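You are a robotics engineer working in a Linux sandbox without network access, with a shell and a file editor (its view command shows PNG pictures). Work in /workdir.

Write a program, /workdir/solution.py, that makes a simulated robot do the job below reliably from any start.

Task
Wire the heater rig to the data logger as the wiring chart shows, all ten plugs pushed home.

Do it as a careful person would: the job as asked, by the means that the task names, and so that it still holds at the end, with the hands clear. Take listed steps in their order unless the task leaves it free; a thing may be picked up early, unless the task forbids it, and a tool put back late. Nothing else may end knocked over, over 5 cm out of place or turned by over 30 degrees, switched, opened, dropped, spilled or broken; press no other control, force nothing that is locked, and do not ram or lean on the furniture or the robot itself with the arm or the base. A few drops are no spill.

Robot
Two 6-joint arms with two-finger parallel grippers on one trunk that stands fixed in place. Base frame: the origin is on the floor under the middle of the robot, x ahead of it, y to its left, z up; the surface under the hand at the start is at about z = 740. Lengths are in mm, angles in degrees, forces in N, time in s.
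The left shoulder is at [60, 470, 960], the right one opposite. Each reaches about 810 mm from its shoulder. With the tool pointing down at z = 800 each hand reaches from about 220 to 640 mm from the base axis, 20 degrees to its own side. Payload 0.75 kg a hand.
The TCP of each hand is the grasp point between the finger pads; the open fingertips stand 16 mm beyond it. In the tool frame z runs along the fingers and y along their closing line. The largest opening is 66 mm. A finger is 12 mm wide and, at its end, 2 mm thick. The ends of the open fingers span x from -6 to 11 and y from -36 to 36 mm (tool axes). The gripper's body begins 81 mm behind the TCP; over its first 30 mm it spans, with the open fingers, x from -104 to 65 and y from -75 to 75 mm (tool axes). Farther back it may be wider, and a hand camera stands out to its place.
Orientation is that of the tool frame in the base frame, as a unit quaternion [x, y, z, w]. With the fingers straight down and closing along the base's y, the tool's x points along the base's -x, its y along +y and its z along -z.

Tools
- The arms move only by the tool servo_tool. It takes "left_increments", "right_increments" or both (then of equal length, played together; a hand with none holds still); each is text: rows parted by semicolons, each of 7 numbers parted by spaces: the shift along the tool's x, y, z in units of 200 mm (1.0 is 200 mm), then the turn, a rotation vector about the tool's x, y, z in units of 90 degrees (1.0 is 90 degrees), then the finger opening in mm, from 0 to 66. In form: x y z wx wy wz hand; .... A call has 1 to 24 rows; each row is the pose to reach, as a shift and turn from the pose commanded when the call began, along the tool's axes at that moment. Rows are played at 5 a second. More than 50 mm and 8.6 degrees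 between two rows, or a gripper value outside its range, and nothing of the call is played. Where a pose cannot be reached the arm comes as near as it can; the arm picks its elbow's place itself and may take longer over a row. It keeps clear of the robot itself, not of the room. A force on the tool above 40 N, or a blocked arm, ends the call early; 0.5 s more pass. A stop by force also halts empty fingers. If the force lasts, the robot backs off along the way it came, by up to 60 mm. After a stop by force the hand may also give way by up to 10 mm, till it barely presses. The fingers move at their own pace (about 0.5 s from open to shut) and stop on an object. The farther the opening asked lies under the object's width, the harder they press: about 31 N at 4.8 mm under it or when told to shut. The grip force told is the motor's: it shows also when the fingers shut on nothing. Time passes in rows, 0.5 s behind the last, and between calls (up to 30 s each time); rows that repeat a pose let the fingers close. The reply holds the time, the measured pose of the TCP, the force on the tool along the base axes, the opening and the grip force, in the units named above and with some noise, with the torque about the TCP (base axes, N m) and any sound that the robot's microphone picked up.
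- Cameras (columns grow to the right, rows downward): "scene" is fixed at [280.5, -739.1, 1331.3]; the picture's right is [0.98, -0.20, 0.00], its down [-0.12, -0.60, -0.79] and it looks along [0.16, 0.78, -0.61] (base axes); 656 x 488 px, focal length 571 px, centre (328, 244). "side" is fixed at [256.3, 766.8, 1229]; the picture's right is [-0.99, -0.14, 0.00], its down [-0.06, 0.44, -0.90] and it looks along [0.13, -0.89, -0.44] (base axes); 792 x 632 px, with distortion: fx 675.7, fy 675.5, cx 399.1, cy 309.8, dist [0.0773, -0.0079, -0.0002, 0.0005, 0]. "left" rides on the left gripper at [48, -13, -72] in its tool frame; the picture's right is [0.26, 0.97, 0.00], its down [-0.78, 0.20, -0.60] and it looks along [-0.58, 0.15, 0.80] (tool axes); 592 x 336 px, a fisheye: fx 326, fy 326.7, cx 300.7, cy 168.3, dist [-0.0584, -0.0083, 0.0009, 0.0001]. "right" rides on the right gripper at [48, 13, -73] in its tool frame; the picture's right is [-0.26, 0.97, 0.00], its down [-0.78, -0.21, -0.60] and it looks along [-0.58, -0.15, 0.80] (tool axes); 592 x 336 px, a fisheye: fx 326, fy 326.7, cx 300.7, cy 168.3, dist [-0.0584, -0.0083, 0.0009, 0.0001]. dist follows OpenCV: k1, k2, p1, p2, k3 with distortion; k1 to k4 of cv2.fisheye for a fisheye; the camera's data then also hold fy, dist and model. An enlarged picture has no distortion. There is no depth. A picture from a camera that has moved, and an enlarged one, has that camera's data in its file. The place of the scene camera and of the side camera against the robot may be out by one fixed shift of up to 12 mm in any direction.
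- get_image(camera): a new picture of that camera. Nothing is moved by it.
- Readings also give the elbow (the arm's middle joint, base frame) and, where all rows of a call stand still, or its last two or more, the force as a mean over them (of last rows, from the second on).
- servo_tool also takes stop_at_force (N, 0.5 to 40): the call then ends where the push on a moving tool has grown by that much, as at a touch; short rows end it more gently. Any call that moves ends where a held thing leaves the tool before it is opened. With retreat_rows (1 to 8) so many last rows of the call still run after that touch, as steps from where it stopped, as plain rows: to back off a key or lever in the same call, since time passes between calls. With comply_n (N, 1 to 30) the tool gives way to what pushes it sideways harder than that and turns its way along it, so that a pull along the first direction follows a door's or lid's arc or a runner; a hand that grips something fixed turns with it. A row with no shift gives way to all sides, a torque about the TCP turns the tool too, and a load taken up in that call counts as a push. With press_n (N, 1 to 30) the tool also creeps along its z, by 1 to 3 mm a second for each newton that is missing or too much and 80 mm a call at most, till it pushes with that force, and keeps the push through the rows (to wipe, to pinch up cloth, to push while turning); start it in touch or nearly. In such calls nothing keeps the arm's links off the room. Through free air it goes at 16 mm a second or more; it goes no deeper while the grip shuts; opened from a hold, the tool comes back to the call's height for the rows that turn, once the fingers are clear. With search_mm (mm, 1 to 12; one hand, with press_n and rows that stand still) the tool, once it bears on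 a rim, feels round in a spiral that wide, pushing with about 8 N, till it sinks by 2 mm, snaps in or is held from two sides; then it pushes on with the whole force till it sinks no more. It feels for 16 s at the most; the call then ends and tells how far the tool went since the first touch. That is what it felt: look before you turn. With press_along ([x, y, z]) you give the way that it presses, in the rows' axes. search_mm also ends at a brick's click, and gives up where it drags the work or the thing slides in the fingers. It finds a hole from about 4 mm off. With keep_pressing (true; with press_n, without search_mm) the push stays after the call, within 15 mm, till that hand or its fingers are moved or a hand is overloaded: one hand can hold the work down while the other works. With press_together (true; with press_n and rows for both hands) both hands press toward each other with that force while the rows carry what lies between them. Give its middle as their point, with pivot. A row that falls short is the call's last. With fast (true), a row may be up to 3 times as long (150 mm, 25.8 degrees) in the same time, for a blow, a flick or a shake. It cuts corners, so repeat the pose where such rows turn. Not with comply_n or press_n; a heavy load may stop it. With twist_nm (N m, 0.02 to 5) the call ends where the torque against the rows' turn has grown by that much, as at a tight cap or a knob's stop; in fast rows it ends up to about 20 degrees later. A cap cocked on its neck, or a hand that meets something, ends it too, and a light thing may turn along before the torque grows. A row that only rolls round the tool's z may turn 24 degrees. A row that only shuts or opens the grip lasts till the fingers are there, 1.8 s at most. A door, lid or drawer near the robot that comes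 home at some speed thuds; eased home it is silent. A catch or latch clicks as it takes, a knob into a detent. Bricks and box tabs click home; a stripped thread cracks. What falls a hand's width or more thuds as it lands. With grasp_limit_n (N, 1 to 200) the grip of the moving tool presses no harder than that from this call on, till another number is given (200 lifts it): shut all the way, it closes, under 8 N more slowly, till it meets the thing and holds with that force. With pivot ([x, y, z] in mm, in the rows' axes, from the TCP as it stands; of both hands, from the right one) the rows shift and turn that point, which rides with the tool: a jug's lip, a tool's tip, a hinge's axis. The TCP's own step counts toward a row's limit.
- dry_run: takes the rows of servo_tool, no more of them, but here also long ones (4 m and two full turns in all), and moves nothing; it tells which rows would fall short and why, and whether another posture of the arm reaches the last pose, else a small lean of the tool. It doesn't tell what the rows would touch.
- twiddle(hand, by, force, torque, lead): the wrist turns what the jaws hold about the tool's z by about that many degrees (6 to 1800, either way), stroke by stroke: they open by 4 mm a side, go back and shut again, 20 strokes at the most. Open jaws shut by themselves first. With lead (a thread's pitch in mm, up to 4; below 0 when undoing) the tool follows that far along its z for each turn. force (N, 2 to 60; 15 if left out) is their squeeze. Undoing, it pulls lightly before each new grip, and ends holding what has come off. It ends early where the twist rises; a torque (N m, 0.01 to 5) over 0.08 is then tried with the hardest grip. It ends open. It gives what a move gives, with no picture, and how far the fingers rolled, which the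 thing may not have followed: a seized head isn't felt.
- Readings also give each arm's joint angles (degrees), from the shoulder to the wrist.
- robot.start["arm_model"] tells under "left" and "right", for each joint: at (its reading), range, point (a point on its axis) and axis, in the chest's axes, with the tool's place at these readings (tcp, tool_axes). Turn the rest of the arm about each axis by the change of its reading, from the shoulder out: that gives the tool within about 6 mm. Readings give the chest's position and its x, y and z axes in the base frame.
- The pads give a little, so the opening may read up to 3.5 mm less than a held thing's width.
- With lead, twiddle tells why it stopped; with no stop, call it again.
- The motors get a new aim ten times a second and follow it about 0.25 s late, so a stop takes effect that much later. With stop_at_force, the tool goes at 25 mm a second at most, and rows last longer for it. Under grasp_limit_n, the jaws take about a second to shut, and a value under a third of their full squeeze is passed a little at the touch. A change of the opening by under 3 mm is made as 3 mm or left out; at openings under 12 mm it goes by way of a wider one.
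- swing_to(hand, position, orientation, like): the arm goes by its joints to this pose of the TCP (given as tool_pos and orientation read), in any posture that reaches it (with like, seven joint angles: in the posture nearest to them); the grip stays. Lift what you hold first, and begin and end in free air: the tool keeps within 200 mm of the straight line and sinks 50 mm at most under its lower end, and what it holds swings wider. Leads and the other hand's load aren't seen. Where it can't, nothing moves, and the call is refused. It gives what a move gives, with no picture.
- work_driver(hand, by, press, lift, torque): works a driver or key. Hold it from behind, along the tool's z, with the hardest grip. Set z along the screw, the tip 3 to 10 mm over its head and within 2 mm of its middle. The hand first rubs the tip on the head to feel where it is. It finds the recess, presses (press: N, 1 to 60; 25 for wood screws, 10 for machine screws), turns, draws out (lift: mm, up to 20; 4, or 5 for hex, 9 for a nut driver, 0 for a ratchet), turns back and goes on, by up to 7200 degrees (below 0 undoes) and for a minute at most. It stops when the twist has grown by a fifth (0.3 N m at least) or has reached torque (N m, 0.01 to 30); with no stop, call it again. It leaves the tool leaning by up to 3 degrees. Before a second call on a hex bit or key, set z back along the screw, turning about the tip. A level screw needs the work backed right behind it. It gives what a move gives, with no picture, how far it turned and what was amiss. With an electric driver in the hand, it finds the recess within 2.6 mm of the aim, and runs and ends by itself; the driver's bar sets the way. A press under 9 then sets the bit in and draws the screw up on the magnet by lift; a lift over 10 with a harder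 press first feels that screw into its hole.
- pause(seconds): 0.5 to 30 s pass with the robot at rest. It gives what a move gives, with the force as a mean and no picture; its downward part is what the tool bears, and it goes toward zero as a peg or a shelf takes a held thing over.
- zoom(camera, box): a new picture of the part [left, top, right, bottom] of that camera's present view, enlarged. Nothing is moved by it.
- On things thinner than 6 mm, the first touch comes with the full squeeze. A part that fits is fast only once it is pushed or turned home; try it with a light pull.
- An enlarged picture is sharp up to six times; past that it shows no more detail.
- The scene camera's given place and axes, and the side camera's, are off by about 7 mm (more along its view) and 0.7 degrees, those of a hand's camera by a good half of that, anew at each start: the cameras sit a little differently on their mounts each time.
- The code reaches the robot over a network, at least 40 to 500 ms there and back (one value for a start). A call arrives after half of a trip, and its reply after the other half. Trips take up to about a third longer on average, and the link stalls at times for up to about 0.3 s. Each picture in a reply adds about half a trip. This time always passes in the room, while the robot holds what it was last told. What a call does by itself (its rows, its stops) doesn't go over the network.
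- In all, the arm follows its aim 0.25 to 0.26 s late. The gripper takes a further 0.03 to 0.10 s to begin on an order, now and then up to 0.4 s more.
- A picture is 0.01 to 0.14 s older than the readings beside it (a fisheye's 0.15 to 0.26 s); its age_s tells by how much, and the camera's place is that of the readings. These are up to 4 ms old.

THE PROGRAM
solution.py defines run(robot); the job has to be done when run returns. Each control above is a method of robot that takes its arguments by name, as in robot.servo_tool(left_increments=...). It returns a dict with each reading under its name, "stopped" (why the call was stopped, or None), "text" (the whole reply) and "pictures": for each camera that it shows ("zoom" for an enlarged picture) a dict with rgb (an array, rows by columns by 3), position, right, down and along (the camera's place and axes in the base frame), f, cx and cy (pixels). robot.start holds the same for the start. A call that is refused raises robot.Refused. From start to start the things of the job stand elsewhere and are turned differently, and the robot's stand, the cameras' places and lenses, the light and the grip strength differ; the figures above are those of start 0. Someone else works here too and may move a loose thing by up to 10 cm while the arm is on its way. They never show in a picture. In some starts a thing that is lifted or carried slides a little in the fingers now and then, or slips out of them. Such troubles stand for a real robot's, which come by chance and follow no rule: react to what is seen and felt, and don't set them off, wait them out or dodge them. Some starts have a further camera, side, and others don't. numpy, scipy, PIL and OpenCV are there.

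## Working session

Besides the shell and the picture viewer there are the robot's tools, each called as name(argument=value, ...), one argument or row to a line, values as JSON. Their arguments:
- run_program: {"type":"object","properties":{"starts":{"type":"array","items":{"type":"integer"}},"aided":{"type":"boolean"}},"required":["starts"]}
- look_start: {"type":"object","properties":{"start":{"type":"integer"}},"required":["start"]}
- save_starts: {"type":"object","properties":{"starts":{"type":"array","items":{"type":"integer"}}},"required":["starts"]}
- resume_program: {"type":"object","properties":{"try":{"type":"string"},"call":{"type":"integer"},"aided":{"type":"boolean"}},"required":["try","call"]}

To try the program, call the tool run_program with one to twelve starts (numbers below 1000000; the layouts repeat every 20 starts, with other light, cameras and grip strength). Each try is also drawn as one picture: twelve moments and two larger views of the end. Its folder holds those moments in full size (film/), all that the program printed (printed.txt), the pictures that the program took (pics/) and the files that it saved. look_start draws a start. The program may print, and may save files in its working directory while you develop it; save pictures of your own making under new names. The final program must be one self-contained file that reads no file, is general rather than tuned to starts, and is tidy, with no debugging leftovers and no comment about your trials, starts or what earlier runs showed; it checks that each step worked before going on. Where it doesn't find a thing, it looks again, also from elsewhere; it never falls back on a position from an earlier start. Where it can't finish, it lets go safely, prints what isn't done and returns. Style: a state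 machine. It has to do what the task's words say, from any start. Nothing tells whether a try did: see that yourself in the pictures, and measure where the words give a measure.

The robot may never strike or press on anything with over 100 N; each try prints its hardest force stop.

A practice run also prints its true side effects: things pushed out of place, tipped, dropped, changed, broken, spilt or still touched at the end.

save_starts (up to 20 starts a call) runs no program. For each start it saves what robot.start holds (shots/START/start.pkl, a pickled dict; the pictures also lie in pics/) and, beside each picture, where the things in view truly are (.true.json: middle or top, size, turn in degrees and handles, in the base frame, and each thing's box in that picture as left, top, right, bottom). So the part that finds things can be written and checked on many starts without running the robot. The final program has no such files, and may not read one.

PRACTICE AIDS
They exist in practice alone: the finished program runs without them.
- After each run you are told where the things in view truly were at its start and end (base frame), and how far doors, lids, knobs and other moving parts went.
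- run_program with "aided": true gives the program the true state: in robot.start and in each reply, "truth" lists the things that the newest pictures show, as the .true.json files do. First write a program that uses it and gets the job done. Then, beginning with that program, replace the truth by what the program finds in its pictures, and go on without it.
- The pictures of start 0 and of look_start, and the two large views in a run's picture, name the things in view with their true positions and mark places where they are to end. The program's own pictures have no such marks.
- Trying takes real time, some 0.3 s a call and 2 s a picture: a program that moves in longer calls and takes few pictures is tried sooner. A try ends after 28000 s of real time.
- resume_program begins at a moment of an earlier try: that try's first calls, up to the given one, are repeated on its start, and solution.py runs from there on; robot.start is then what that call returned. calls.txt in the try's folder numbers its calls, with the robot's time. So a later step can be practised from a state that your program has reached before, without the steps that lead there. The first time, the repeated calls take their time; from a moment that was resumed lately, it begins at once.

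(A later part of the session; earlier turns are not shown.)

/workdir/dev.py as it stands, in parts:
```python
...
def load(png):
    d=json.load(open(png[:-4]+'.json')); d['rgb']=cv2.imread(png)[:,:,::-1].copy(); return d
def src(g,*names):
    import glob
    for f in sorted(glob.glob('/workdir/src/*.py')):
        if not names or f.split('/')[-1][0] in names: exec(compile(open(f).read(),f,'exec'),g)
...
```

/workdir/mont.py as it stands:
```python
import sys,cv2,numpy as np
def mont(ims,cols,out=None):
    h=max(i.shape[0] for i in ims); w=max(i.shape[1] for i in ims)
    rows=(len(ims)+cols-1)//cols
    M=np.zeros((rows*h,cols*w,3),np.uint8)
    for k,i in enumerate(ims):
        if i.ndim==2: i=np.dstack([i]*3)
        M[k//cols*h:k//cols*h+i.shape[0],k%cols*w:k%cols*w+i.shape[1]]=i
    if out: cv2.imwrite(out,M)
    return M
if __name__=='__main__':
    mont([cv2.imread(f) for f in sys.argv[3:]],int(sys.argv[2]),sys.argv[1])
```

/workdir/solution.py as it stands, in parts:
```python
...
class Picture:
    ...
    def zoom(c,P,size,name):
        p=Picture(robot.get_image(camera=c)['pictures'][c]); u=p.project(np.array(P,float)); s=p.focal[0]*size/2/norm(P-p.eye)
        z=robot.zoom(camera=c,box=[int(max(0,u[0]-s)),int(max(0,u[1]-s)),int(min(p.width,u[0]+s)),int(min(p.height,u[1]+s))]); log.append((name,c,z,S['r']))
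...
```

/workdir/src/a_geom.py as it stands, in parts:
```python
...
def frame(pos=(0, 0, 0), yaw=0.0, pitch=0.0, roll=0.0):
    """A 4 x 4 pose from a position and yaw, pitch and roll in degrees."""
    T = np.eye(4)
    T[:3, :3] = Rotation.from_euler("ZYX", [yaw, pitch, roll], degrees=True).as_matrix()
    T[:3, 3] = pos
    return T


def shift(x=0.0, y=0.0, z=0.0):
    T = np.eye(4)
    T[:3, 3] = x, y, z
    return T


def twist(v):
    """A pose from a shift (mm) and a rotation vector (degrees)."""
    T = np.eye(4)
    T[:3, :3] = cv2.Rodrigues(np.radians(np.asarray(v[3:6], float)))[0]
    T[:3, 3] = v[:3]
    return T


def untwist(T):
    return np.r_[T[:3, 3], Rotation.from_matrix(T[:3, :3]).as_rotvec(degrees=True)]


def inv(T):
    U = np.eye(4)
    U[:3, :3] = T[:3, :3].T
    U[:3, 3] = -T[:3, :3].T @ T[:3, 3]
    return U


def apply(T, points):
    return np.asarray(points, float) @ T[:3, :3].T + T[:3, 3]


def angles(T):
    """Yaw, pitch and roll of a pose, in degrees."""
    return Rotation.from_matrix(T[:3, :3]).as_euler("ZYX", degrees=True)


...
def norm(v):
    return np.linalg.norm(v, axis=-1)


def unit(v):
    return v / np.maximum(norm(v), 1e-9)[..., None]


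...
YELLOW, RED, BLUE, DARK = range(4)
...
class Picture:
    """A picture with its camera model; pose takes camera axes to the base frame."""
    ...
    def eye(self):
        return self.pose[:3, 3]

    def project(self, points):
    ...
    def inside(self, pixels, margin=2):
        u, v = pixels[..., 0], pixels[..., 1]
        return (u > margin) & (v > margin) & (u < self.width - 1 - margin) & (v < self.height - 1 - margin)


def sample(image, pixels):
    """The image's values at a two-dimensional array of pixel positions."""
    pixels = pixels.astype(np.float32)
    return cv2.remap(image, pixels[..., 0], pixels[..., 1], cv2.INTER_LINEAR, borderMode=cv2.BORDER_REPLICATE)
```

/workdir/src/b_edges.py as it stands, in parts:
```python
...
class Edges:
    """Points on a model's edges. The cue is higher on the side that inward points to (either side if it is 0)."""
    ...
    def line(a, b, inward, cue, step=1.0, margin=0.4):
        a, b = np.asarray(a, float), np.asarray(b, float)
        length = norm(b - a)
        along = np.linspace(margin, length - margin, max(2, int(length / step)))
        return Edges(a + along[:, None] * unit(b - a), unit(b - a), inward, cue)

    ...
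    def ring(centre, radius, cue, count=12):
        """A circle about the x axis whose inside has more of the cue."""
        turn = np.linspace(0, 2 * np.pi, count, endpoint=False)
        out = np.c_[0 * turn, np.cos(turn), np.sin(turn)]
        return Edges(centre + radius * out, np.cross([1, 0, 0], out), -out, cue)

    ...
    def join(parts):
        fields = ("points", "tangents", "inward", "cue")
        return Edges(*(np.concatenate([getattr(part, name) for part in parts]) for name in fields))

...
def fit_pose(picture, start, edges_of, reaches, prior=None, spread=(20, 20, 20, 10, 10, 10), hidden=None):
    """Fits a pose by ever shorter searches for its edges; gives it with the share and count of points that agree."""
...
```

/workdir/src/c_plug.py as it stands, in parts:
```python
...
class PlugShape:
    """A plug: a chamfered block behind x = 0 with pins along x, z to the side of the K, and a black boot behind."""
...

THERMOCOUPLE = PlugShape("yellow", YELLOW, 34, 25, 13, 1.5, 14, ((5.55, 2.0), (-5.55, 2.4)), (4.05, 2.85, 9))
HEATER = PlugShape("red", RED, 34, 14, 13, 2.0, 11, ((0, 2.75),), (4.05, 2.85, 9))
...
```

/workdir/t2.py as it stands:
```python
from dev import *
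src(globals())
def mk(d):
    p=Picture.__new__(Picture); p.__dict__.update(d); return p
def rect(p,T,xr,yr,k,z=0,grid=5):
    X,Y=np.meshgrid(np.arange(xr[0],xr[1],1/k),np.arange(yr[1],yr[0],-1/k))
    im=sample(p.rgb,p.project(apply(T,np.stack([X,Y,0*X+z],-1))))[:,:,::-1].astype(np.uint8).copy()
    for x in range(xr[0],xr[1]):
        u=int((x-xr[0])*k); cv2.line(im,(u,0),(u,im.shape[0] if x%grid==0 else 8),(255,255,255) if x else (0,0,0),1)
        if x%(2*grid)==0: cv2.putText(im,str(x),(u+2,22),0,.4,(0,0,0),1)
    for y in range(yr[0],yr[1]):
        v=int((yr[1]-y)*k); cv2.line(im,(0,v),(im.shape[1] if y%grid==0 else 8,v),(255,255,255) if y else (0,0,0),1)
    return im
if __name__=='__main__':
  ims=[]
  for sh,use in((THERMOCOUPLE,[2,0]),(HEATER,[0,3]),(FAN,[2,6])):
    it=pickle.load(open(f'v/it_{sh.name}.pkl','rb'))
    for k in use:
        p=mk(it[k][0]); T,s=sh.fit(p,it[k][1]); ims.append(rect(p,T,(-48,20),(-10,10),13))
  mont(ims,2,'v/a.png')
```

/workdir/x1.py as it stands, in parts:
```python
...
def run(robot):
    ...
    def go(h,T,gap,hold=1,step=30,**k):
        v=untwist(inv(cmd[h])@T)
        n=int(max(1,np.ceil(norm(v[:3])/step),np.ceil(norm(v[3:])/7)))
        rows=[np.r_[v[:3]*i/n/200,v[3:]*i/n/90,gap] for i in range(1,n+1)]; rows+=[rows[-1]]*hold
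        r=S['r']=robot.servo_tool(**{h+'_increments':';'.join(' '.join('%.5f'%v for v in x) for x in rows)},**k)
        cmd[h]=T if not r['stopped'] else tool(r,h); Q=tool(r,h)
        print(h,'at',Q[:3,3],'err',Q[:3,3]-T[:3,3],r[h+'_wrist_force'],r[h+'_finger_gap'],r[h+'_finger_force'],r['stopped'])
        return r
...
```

View /workdir/v/a.png

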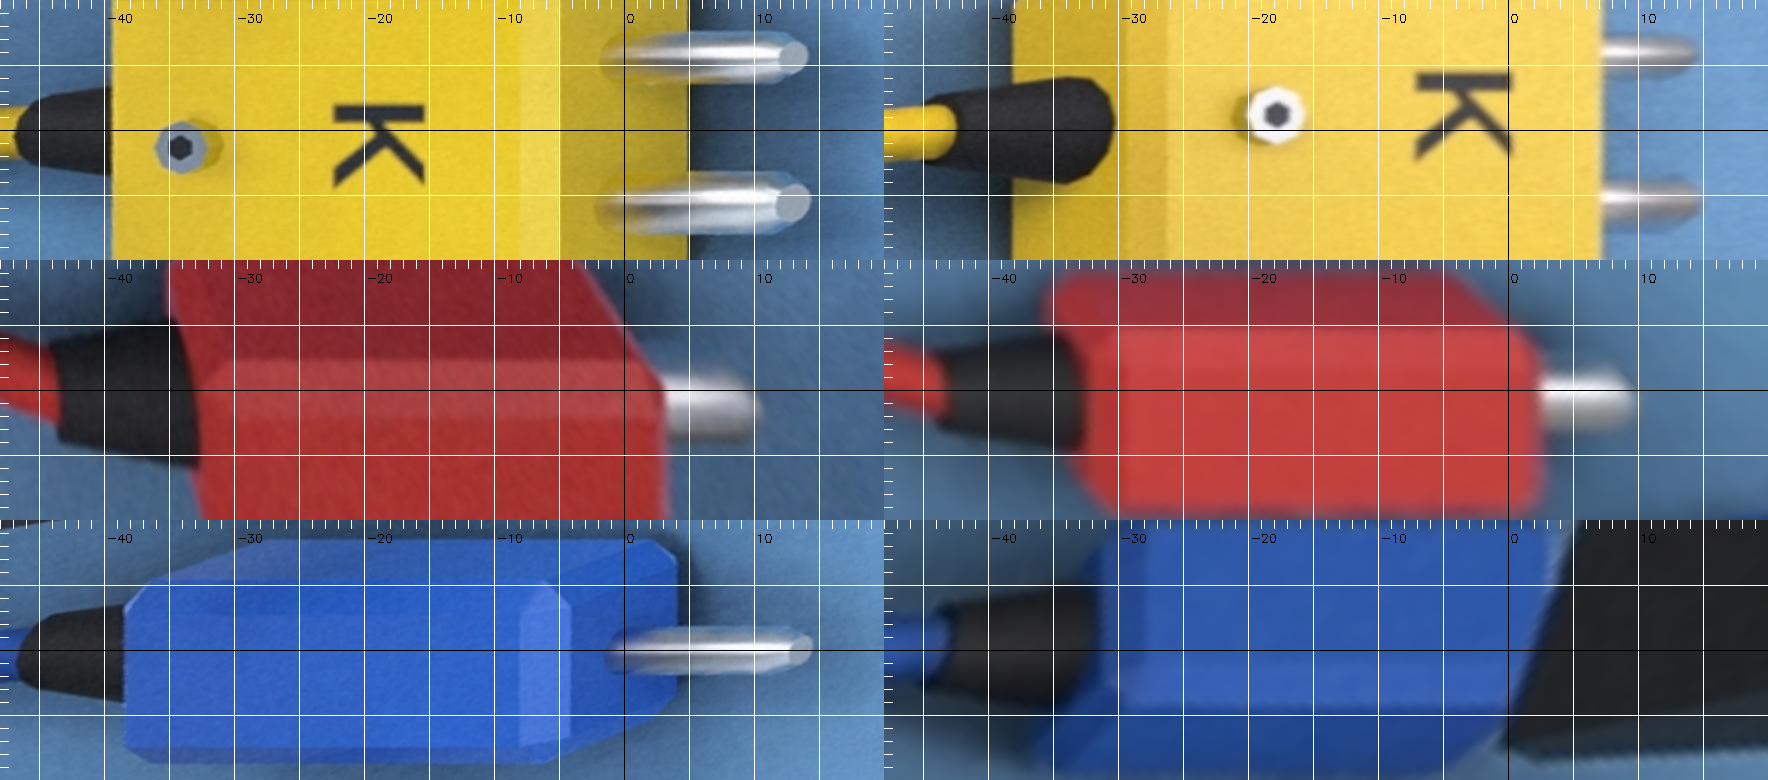

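```bash
cd /workdir; python3 - <<'E'
s=open('src/c_plug.py').read()
s=s[:s.index('THERMOCOUPLE =')]+'''THERMOCOUPLE = PlugShape("yellow", YELLOW, 34, 25, 13, 1.5, 13, ((5.8, 2.0), (-5.5, 2.4)), (4.05, 2.75, 10))
HEATER = PlugShape("red", RED, 34, 14, 13, 2.0, 10, ((0, 2.75),), (4.05, 2.75, 10))
FAN = PlugShape("blue", BLUE, 34, 14, 13, 2.0, 14, ((0, 1.75),), (4.05, 2.75, 10))
'''
open('src/c_plug.py','w').write(s)
E
cat > t3.py <<'E'
from dev import *
src(globals())
from t2 import rect
def face(kinds):
    parts=[]
    for k,sh in enumerate(kinds):
        y=45*(2-k); w=14 if sh is THERMOCOUPLE else 9
        c=np.array([[0,y-w,-9],[0,y+w,-9],[0,y+w,9],[0,y-w,9]],float)
        parts+=[Edges.line(c[i-1],c[i],c.mean(0)-(c[i-1]+c[i])/2,sh.cue) for i in range(4)]
    return Edges.join(parts)
RIG=[THERMOCOUPLE]*3+[HEATER,FAN]; LOG=[THERMOCOUPLE]*3+[FAN,HEATER]
def coarse(p,T,kinds):
    best=None;e=face(kinds)
    for dy in range(-30,31,6):
      for dz in range(-24,25,6):
        for dx in (-15,0,15):
          U=T@shift(dx,dy,dz); a=p.project(apply(U,e.points+1.5*unit(e.inward))); b=p.project(apply(U,e.points-1.5*unit(e.inward)))
          d=(sample(p.cues,a[None])-sample(p.cues,b[None]))[0][np.arange(len(e)),e.cue]; s=(np.clip(d,0,.25)*p.inside(a)).sum()
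          if best is None or s>best[0]: best=(s,U)
    return fit_pose(p,best[1],lambda _:e,(6,4,3,2,1,.5,.4))
if __name__=='__main__':
  st,log=pickle.load(open('runs/003_start9/log.pkl','rb')); ims=[]
  for k,kinds,T in((0,RIG,frame([480,150,777])),(10,RIG,frame([488,150,777])),(20,RIG,frame([488,150,777])),(1,LOG,frame([478,-130,777])),(50,LOG,frame([488,-130,777]))):
    p=Picture(log[k][1]['pictures']['zoom']); T,s,n=coarse(p,T,kinds); print(k,T[:3,3],angles(T),s,n)
    U=T@np.array([[0,0,-1,0],[-1,0,0,0],[0,1,0,0],[0,0,0,1.]])
    ims.append(rect(p,U,(-135,135),(-42,45),3.5,grid=10))
    if k==20: ims.append(rect(p,U,(-18,105),(-12,12),7.7,grid=5))
  mont(ims,2,'v/a.png')
E
python3 t3.py
```

```text
0 [469.31 130.5  765.16] [-0.13  0.86 -0.22] 0.9976190476190476 419
10 [477.25 124.53 777.2 ] [0.72 3.09 0.17] 0.9880952380952381 415
20 [486.96 132.01 774.99] [2.54 1.5  0.86] 1.0 367
1 [ 467.57 -159.8   767.25] [-0.34  2.17 -0.38] 0.969047619047619 407
50 [ 482.5  -123.47  777.63] [ 1.73  2.16 -0.38] 0.5125348189415042 184
```

View /workdir/v/a.png

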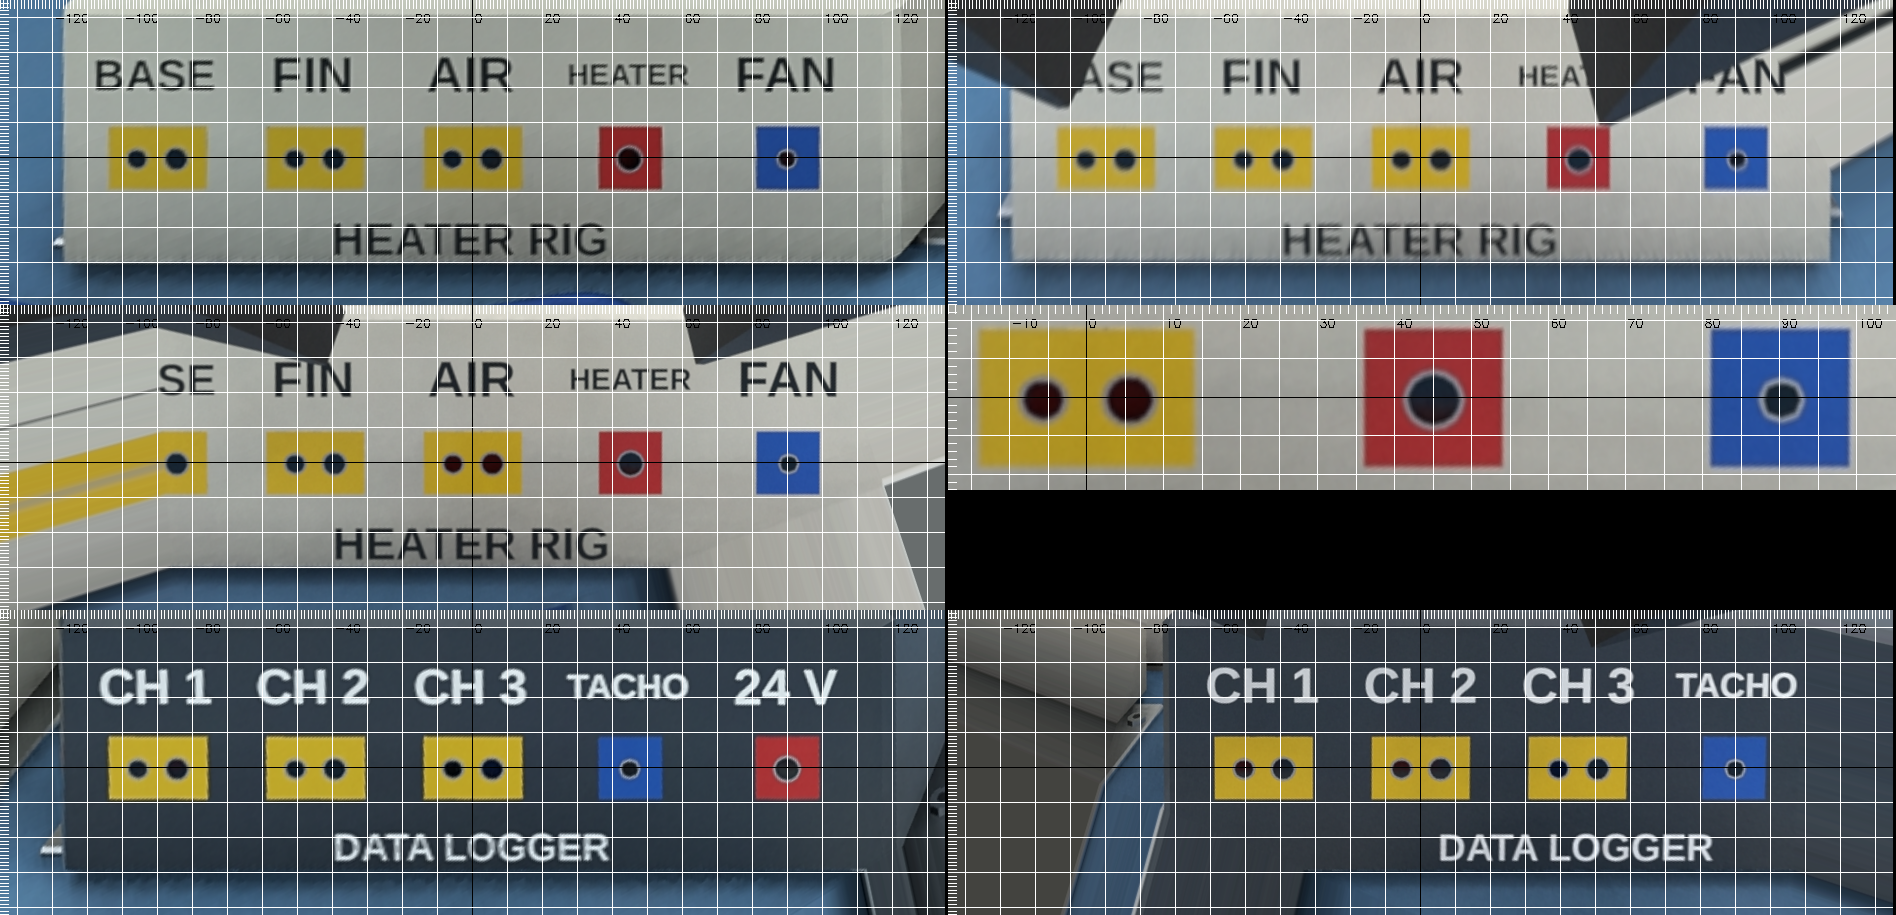

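```bash
cd /workdir; sed -i 's/((5.8, 2.0), (-5.5, 2.4))/((5.55, 2.0), (-5.55, 2.4))/' src/c_plug.py
cat > src/e_kin.py <<'E'


# ---------------------------------------------------------------- the arms

class Chain:
    """The kinematics of one arm, over its six joints that move."""

    def __init__(self, model, chest):
        self.used = [k for k, (low, high) in enumerate(model["range"]) if high > low]
        self.at = np.array(model["at"])[self.used]
        self.low, self.high = np.array(model["range"])[self.used].T
        self.points = apply(chest, np.array(model["point"])[self.used])
        self.axes = unit(np.array(model["axis"])[self.used]) @ chest[:3, :3].T
        self.tool = np.eye(4)
        self.tool[:3, :3] = Rotation.from_matrix(np.array(model["tool_axes"]).T).as_matrix()
        self.tool[:3, 3] = model["tcp"]
        self.tool = chest @ self.tool

    def forward(self, joints):
        """The tool's pose, and its shift (mm) and turn (degrees) in base axes for a degree of each joint."""
        T, points, axes = np.eye(4), [], []
        for point, axis, turn in zip(self.points, self.axes, joints - self.at):
            points.append(apply(T, point))
            axes.append(T[:3, :3] @ axis)
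            step = twist(np.r_[0, 0, 0, axis * turn])
            step[:3, 3] = point - step[:3, :3] @ point
            T = T @ step
        T = T @ self.tool
        return T, np.c_[np.radians(np.cross(axes, T[:3, 3] - points)), axes].T

    def solve(self, pose, joints):
        """The joint angles near the given ones that reach a pose, or None."""
        weight = np.array([1, 1, 1, 3, 3, 3.0])
        for _ in range(40):
            T, jacobian = self.forward(joints)
            error = difference(pose, T) * weight
            if norm(error) < 0.01:
                return joints
            A = jacobian * weight[:, None]
            step = np.linalg.solve(A.T @ A + 0.01 * np.eye(6), A.T @ error)
            joints = np.clip(joints + step * min(1.0, 20 / np.abs(step).max()), self.low, self.high)
        return None


def difference(A, B):
    """The shift (mm) and turn (degrees), in base axes, that take pose B to pose A."""
    return np.r_[A[:3, 3] - B[:3, 3], np.degrees(cv2.Rodrigues(A[:3, :3] @ B[:3, :3].T)[0].ravel())]


def hand_pose(position, yaw, tilt):
    """The tool with its fingers down, their tips swung forward by tilt, facing this yaw."""
    return frame(position, yaw) @ frame(pitch=180 - tilt)
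E
cat > x2.py <<'E'
import pickle
def tool(r,h):
    T=np.eye(4); T[:3,:3]=Rotation.from_quat(r[h+'_orientation']).as_matrix(); T[:3,3]=r[h+'_tool_pos']; return T
def run(robot):
    np.set_printoptions(precision=1,suppress=True)
    S={'r':robot.start}; log=[]
    cmd={h:tool(S['r'],h) for h in('left','right')}
    def go(h,T,gap,hold=0,step=30,**k):
        v=untwist(inv(cmd[h])@T)
        n=int(max(1,np.ceil(norm(v[:3])/step),np.ceil(norm(v[3:])/7)))
        rows=[np.r_[v[:3]*i/n/200,v[3:]*i/n/90,gap] for i in range(1,n+1)]; rows+=[rows[-1]]*hold
        r=S['r']=robot.servo_tool(**{h+'_increments':';'.join(' '.join('%.6f'%v for v in x) for x in rows)},**k)
        cmd[h]=T
        return r
    h='left'; ch=Chain(robot.start['arm_model'][h],shift(*robot.start['chest position']))
    T=hand_pose([445,130,815],0,25); go(h,T,66); q0=ch.solve(T,ch.at)
    for j in range(6):
        for a in [.3,.6,.9,1.2,1.5,1.2,.9,.6,.3,0,-.3,-.6,-.9,-1.2,-1.5,-1.2,-.9,-.6,-.3,0]:
            q=q0.copy(); q[j]+=a; r=go(h,ch.forward(q)[0],66,hold=1)
            z=robot.zoom(camera=h,box=[140,20,460,330]); log.append((j,a,q,r,z))
    pickle.dump((robot.start,log),open('log.pkl','wb'))
E
cat src/a_geom.py src/e_kin.py x2.py > solution.py
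```

```text
(no output)
```

run_program(
  starts=[3],
  aided=true,
)

```text
start 3: the program ran to its end; ended at 228 s after 241 calls; force stops 0; side effects: none; picture: runs/005_start3/film.png
truly, at the start (base frame, mm): thermocouple lead middle [328.0, 15.0, 742.0]; thermocouple plug middle [320.0, 264.0, 746.0], turned 2.0 degrees; thermocouple plug middle [337.0, -234.0, 746.0], turned -178.0 degrees; thermocouple lead middle [413.0, -148.0, 742.0]; thermocouple plug middle [373.0, 98.0, 746.0], turned 12.0 degrees; thermocouple plug middle [454.0, -394.0, 746.0], turned -171.0 degrees; thermocouple lead middle [456.0, -28.0, 742.0]; thermocouple plug middle [435.0, 220.0, 746.0], turned 7.0 degrees; thermocouple plug middle [473.0, -277.0, 746.0], turned -176.0 degrees; heater lead middle [470.0, -131.0, 743.0]; heater plug middle [406.0, 107.0, 746.0], turned 21.0 degrees; heater plug middle [509.0, -376.0, 746.0], turned -172.0 degrees; fan lead middle [498.0, 59.0, 742.0]; fan plug middle [492.0, 309.0, 746.0], turned 2.0 degrees; fan plug middle [507.0, -191.0, 746.0], turned -178.0 degrees; wiring chart middle [748.0, -44.0, 906.0], turned -91.0 degrees
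truly, at the end (base frame, mm): thermocouple lead middle [328.0, 15.0, 742.0]; thermocouple plug middle [320.0, 264.0, 746.0], turned 2.0 degrees; thermocouple plug middle [337.0, -234.0, 746.0], turned -178.0 degrees; thermocouple lead middle [413.0, -148.0, 742.0]; thermocouple plug middle [373.0, 98.0, 746.0], turned 12.0 degrees; thermocouple plug middle [454.0, -394.0, 746.0], turned -171.0 degrees; thermocouple lead middle [456.0, -28.0, 742.0]; thermocouple plug middle [435.0, 220.0, 746.0], turned 7.0 degrees; thermocouple plug middle [473.0, -277.0, 746.0], turned -176.0 degrees; heater lead middle [470.0, -131.0, 743.0]; heater plug middle [406.0, 107.0, 746.0], turned 21.0 degrees; heater plug middle [509.0, -376.0, 746.0], turned -172.0 degrees; fan lead middle [498.0, 59.0, 742.0]; fan plug middle [492.0, 309.0, 746.0], turned 2.0 degrees; fan plug middle [507.0, -191.0, 746.0], turned -178.0 degrees; wiring chart middle [748.0, -44.0, 906.0], turned -91.0 degrees
```

```bash
cd /workdir; cat > src/d_face.py <<'E'


# ---------------------------------------------------------------- the socket panels

TABLE_Z = 740.0
SOCKET_PITCH = 45.0
SOCKET_HEIGHT = 32.0
COLOUR_LEVEL = {YELLOW: 0.3, RED: 0.35, BLUE: 0.47}


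def blobs(picture, cue, least_area):
    """The middles of the patches of one colour, largest first."""
    mask = (picture.cues[..., cue] > COLOUR_LEVEL[cue]).astype(np.uint8)
    outlines = cv2.findContours(mask, cv2.RETR_EXTERNAL, cv2.CHAIN_APPROX_SIMPLE)[0]
    found = []
    for outline in sorted(outlines, key=cv2.contourArea, reverse=True):
        area = cv2.contourArea(outline)
        if area > max(least_area, 0.8 * cv2.contourArea(cv2.convexHull(outline))):
            m = cv2.moments(outline)
            found.append(np.array([m["m10"], m["m01"]]) / m["m00"])
    return found


class Panel:
    """The front of a box: the origin is its middle socket, x goes into the box, y to the left, z up."""

    def __init__(self, name, sockets):
        self.name, self.labels, self.shapes = name, list(sockets), list(sockets.values())
        self.pose = None
        self.lettering = {}
        patches, holes = [], []
        for index, shape in enumerate(self.shapes):
            middle = self.socket(index)[:3, 3]
            half = shape.width / 2 + (1.5 if shape is THERMOCOUPLE else 2.0)
            corners = middle + np.array([[-0.3, -half, -9], [-0.3, half, -9], [-0.3, half, 9], [-0.3, -half, 9]])
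            patches += [Edges.line(a, b, (middle - (a + b) / 2) * [0, 1, 1], shape.cue)
                        for a, b in zip(corners, np.roll(corners, 1, 0))]
            holes += [Edges.ring(middle + [0, y, 0], radius + 0.55, DARK, 16) for y, radius in shape.pins]
        self.patches, self.holes = Edges.join(patches), Edges.join(holes)

    @staticmethod
    def socket(index):
        return shift(y=SOCKET_PITCH * (2 - index))

    def contrast(self, picture, poses, hidden=None):
        """For each pose, how many points of the patches' borders have their colour inside and not outside."""
        edges = self.patches[::2]
        values, seen = [], True
        for depth in (1.8, -1.8):
            pixels = picture.project(np.array([apply(T, edges.points + depth * unit(edges.inward)) for T in poses]))
            values.append(sample(picture.cues, pixels)[:, np.arange(len(edges)), edges.cue])
            seen = seen & picture.inside(pixels)
            if hidden is not None:
                seen = seen & (sample(hidden.astype(np.uint8), pixels) == 0)
        return (np.clip((values[0] - values[1]) / 0.2, 0, 1) * seen).sum(1)

    def find(self, picture, hidden=None):
        """The panel's pose from pairs of colour patches, with the share of all its borders that agree."""
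        spots = {cue: blobs(picture, cue, 12)[:10] for cue in COLOUR_LEVEL}
        guesses = []
        for a, b in itertools.combinations(range(len(self.shapes)), 2):
            for pair in itertools.product(spots[self.shapes[a].cue], spots[self.shapes[b].cue]):
                rays = picture.rays(np.array(pair))
                if rays[:, 0].min() < 0.1 or np.array_equal(*pair):
                    continue
                rays = rays / rays[:, :1]
                across = rays[0] - rays[1]
                roll = np.degrees(np.arctan2(across[2], across[1]))
                place = picture.eye + rays[0] * SOCKET_PITCH * (b - a) / norm(across)
                if abs(roll) < 15 and abs(place[2] - TABLE_Z - SOCKET_HEIGHT) < 50:
                    guesses.append(frame(place, roll=roll) @ inv(self.socket(a)))
        if not guesses:
            return None, 0.0
        fits = [fit_pose(picture, guesses[k], lambda _: self.patches, (5, 4, 3, 2, 1, 0.6, 0.5), hidden=hidden)
                for k in np.argsort(-self.contrast(picture, guesses, hidden))[:4]]
        pose, _, count = max(fits, key=lambda fit: fit[2])
        return pose, count / len(self.patches)

    def track(self, picture, start, reach, hidden=None, spread=(8, 8, 8, 2, 2, 2)):
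        """The panel's pose near a known one, with the count of border and lettering points that agree."""
        steps = np.arange(-np.ceil(reach / 2), np.ceil(reach / 2) + 1) * 2
        guesses = [start @ shift(0, y, z) for y in steps for z in steps]
        nearness = np.array([np.hypot(y, z) for y in steps for z in steps]) * 0.1
        best = guesses[np.argmax(self.contrast(picture, guesses, hidden) - nearness)]
        options = dict(prior=start, spread=spread, hidden=hidden)
        marks = Edges.join([self.patches, self.holes])
        pose = fit_pose(picture, best, lambda _: marks, (3, 2, 1.2), **options)[0]
        marks = Edges.join([marks] + list(self.lettering.values()))
        pose, _, count = fit_pose(picture, pose, lambda _: marks, (1.0, 0.6, 0.4, 0.3), **options)
        return pose, count

    def learn_lettering(self, picture, pose, hidden):
        """Keeps the outlines of the labels that this picture shows whole, as further edges to track."""
        for index in range(len(self.shapes)):
            middle = self.socket(index)[1, 3]
            y, z = np.meshgrid(middle + np.arange(-21, 21, 0.2), np.arange(15, 32, 0.2))
            grid = np.stack([0 * y, y, z], -1)
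            pixels = picture.project(apply(pose, grid))
            if not picture.inside(pixels).all() or sample(hidden.astype(np.uint8), pixels).any():
                continue
            grey = cv2.GaussianBlur(sample(picture.rgb, pixels).mean(2), (0, 0), 1.0)
            slope_z, slope_y = np.gradient(grey)
            level = (np.percentile(grey, 4) + np.percentile(grey, 96)) / 2
            outlines = cv2.findContours((grey > level).astype(np.uint8), cv2.RETR_LIST, cv2.CHAIN_APPROX_NONE)[0]
            u, v = np.concatenate([outline[::5, 0] for outline in outlines]).T
            slope = np.c_[0 * u, slope_y[v, u], slope_z[v, u]]
            keep = norm(slope) > 0.5 * np.percentile(norm(slope), 90)
            points = grid[v, u] + 0.2 * unit(slope) * ((level - grey[v, u]) / np.maximum(norm(slope), 1e-3))[:, None]
            self.lettering[index] = Edges(points, np.cross([1, 0, 0], unit(slope)), -unit(slope), DARK)[keep]


def make_panels():
    rig = Panel("heater rig", {"BASE": THERMOCOUPLE, "FIN": THERMOCOUPLE, "AIR": THERMOCOUPLE,
                               "HEATER": HEATER, "FAN": FAN})
    logger = Panel("data logger", {"CH 1": THERMOCOUPLE, "CH 2": THERMOCOUPLE, "CH 3": THERMOCOUPLE,
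                                   "TACHO": FAN, "24 V": HEATER})
    return rig, logger
E
cat > t.py <<'E'
from dev import *
src(globals())
st,log=pickle.load(open('runs/005_start3/log.pkl','rb'))
rig,lg=make_panels(); h='left'; ch=Chain(st['arm_model'][h],shift(*st['chest position']))
p=Picture(log[0][4]['pictures']['zoom']); F,s=rig.find(p); print(F[:3,3],angles(F),s)
F,n=rig.track(p,F,2); F0=F; q00=None; out=[]
for j,a,q,r,z in log:
    p=Picture(z['pictures']['zoom']); F,n=rig.track(p,F,4)
    T=tool(r,h); qm=ch.solve(T,q); Tt=F0@inv(F)@T; qt=ch.solve(Tt,qm); out.append((j,a,qm-q,qt-qm,np.array(r[h+'_wrist_force']),n,difference(Tt,T)))
for j in range(6):
    o=[x for x in out if x[0]==j]
    print('joint',j); print(' cmd  ',np.array([x[1] for x in o])); print(' meas ',np.array([x[2][j]+x[1] for x in o])); print(' true-',np.array([x[3][j] for x in o])); print(' others err',o[-1][2],' hidden ptp',np.ptp([x[6] for x in o],axis=0))
E
python3 t.py
```

```text
[537.64 106.76 776.14] [-0.72  0.63 -1.44] 0.6547619047619048
joint 0
 cmd   [ 0.3  0.6  0.9  1.2  1.5  1.2  0.9  0.6  0.3  0.  -0.3 -0.6 -0.9 -1.2 -1.5 -1.2 -0.9 -0.6 -0.3  0. ]
 meas  [ 0.54  0.52  0.77  1.05  1.17  1.17  1.21  0.86  0.61  0.29 -0.05 -0.32 -0.49 -0.96 -1.21 -1.34 -1.22 -0.98 -0.64 -0.38]
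 true- [ 0.    0.01  0.01 -0.04 -0.02 -0.07 -0.06 -0.05 -0.02  0.04  0.01  0.04  0.03  0.07  0.07  0.05  0.09  0.06  0.09  0.04]
 others err [-0.38 -0.21 -0.05  0.35  0.02  0.03]  hidden ptp [0.4  0.69 0.8  0.13 0.25 0.21]
joint 1
 cmd   [ 0.3  0.6  0.9  1.2  1.5  1.2  0.9  0.6  0.3  0.  -0.3 -0.6 -0.9 -1.2 -1.5 -1.2 -0.9 -0.6 -0.3  0. ]
 meas  [-0.15  0.44  0.45  0.71  1.07  1.08  1.07  1.12  1.04  1.02  0.72  0.41 -0.   -0.11 -0.46 -0.43 -0.45 -0.53 -0.54 -0.34]
 true- [-0.1  -0.07 -0.05 -0.09 -0.11  0.02 -0.   -0.08 -0.06 -0.06 -0.06 -0.04 -0.04 -0.05 -0.11 -0.05 -0.07 -0.06 -0.01 -0.08]
 others err [-0.07 -0.34 -0.17  0.12  0.24  0.17]  hidden ptp [0.68 0.63 0.65 0.1  0.24 0.22]
joint 2
 cmd   [ 0.3  0.6  0.9  1.2  1.5  1.2  0.9  0.6  0.3  0.  -0.3 -0.6 -0.9 -1.2 -1.5 -1.2 -0.9 -0.6 -0.3  0. ]
 meas  [ 0.07  0.24  0.44  0.79  1.    1.11  0.69  0.71  0.29 -0.1  -0.11 -0.47 -0.81 -1.   -1.23 -1.25 -1.26 -0.97 -0.95 -0.53]
 true- [ 0.26  0.25  0.3   0.4   0.39  0.36  0.41  0.24  0.34  0.13  0.32  0.15  0.14  0.2   0.01  0.06  0.02 -0.07  0.17  0.17]
 others err [-0.02 -0.1  -0.53  0.59 -0.02 -0.07]  hidden ptp [0.53 0.97 0.68 0.19 0.21 0.42]
joint 3
 cmd   [ 0.3  0.6  0.9  1.2  1.5  1.2  0.9  0.6  0.3  0.  -0.3 -0.6 -0.9 -1.2 -1.5 -1.2 -0.9 -0.6 -0.3  0. ]
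 meas  [ 0.47  0.44  0.7   1.18  1.77  1.75  1.31  1.3   0.5   0.5   0.5  -0.16 -0.16 -0.72 -0.76 -0.94 -0.55 -0.55  0.25  0.12]
 true- [-0.24 -0.29 -0.28 -0.3  -0.39 -0.32 -0.26 -0.26 -0.28 -0.35 -0.28 -0.3  -0.3  -0.36 -0.37 -0.36 -0.29 -0.35 -0.21 -0.3 ]
 others err [ 0.05  0.04 -0.2   0.12  0.23  0.12]  hidden ptp [0.4  0.45 0.39 0.09 0.08 0.15]
joint 4
 cmd   [ 0.3  0.6  0.9  1.2  1.5  1.2  0.9  0.6  0.3  0.  -0.3 -0.6 -0.9 -1.2 -1.5 -1.2 -0.9 -0.6 -0.3  0. ]
 meas  [ 0.17  0.21  0.53  0.66  0.8   1.04  1.02  0.81  0.14  0.19 -0.08 -0.7  -1.26 -1.27 -1.16 -1.41 -1.08 -0.5  -0.49 -0.13]
 true- [-0.27 -0.33 -0.27 -0.45 -0.45 -0.4  -0.42 -0.34 -0.29 -0.35 -0.35 -0.11 -0.21 -0.26 -0.16 -0.11 -0.18 -0.34 -0.37 -0.29]
 others err [-0.    0.01 -0.05  0.61 -0.13 -0.19]  hidden ptp [0.48 0.73 0.52 0.14 0.12 0.29]
joint 5
 cmd   [ 0.3  0.6  0.9  1.2  1.5  1.2  0.9  0.6  0.3  0.  -0.3 -0.6 -0.9 -1.2 -1.5 -1.2 -0.9 -0.6 -0.3  0. ]
 meas  [ 0.02  0.58  0.6   0.92  0.93  0.93  1.15  1.13  1.13 -0.02 -0.06 -0.05 -0.76 -0.69 -1.03 -1.06 -1.16 -1.15 -0.5  -0.09]
 true- [ 0.19  0.08  0.19  0.25  0.28  0.35  0.12  0.36  0.34 -0.01  0.16  0.15 -0.01  0.22  0.02  0.02  0.13  0.15  0.21  0.08]
 others err [ 0.02  0.03 -0.05  0.19 -0.17 -0.09]  hidden ptp [0.48 0.51 0.47 0.07 0.13 0.12]
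```

```bash
cd /workdir; cat > x3.py <<'E'
import pickle
def tool(r,h):
    T=np.eye(4); T[:3,:3]=Rotation.from_quat(r[h+'_orientation']).as_matrix(); T[:3,3]=r[h+'_tool_pos']; return T
def run(robot):
    np.set_printoptions(precision=1,suppress=True)
    S={'r':robot.start}; log=[]
    cmd={h:tool(S['r'],h) for h in('left','right')}
    def go(h,T,gap,hold=1,step=30,**k):
        v=untwist(inv(cmd[h])@T)
        n=int(max(1,np.ceil(norm(v[:3])/step),np.ceil(norm(v[3:])/7)))
        rows=[np.r_[v[:3]*i/n/200,v[3:]*i/n/90,gap] for i in range(1,n+1)]; rows+=[rows[-1]]*hold
        r=S['r']=robot.servo_tool(**{h+'_increments':';'.join(' '.join('%.6f'%v for v in x) for x in rows)},**k)
        cmd[h]=T; e=difference(tool(r,h),T)
        if norm(e[:3])>15 or r['stopped']: print(h,T[:3,3],e,r['stopped'])
        return r
    def shot(name,h,box=None,c=None):
        z=robot.zoom(camera=c or h,box=box) if box else robot.get_image(camera=h); log.append((name,h,list(z['pictures'].values())[0],{k:v for k,v in S['r'].items() if k!='pictures'}))
    for h,s in(('left',1),('right',-1)): go(h,hand_pose([330,330*s,1000],0,0),66)
    for h,s in(('left',1),('right',-1)):
        go(h,hand_pose([360,s*140-20,890],0,20),66); shot('face',h); shot('face',h,[140,0,460,260])
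        go(h,hand_pose([330,s*200-40,1000],0,-25),66); shot('table',h); shot('table',h,[128,0,464,336])
        go(h,hand_pose([400,s*230-40,980],0,-25),66); shot('table',h)
        go(h,hand_pose([440,s*400,860],s*20,-10),66)
        for gap in (66,40,14): go(h,cmd[h],gap,hold=3); shot('fingers',h,[140,0,460,300])
        go(h,hand_pose([330,330*s,1000],0,0),66)
    if 'side' in robot.start['pictures'] and abs(robot.start['left_tool_pos'][0]-343.4)<.3:
        for yaw in (0,90):
          for gap in (14,66):
            go('left',hand_pose([330,200,860],yaw,0)@frame(roll=0),gap,hold=3); p=Picture(robot.start['pictures']['side']); u=p.project(np.array([330,200,960.]))
            shot('shape','left',[int(u[0]-150),int(max(0,u[1]-150)),int(u[0]+150),int(u[1]+150)],'side')
    pickle.dump((robot.start,log),open('log.pkl','wb'))
E
cat src/a_geom.py src/e_kin.py x3.py > solution.py; python3 mont.py v/a.png 3 $(ls runs/003_start0/pics/*zoom.png | tail -3)
```

```text
(no output)
```

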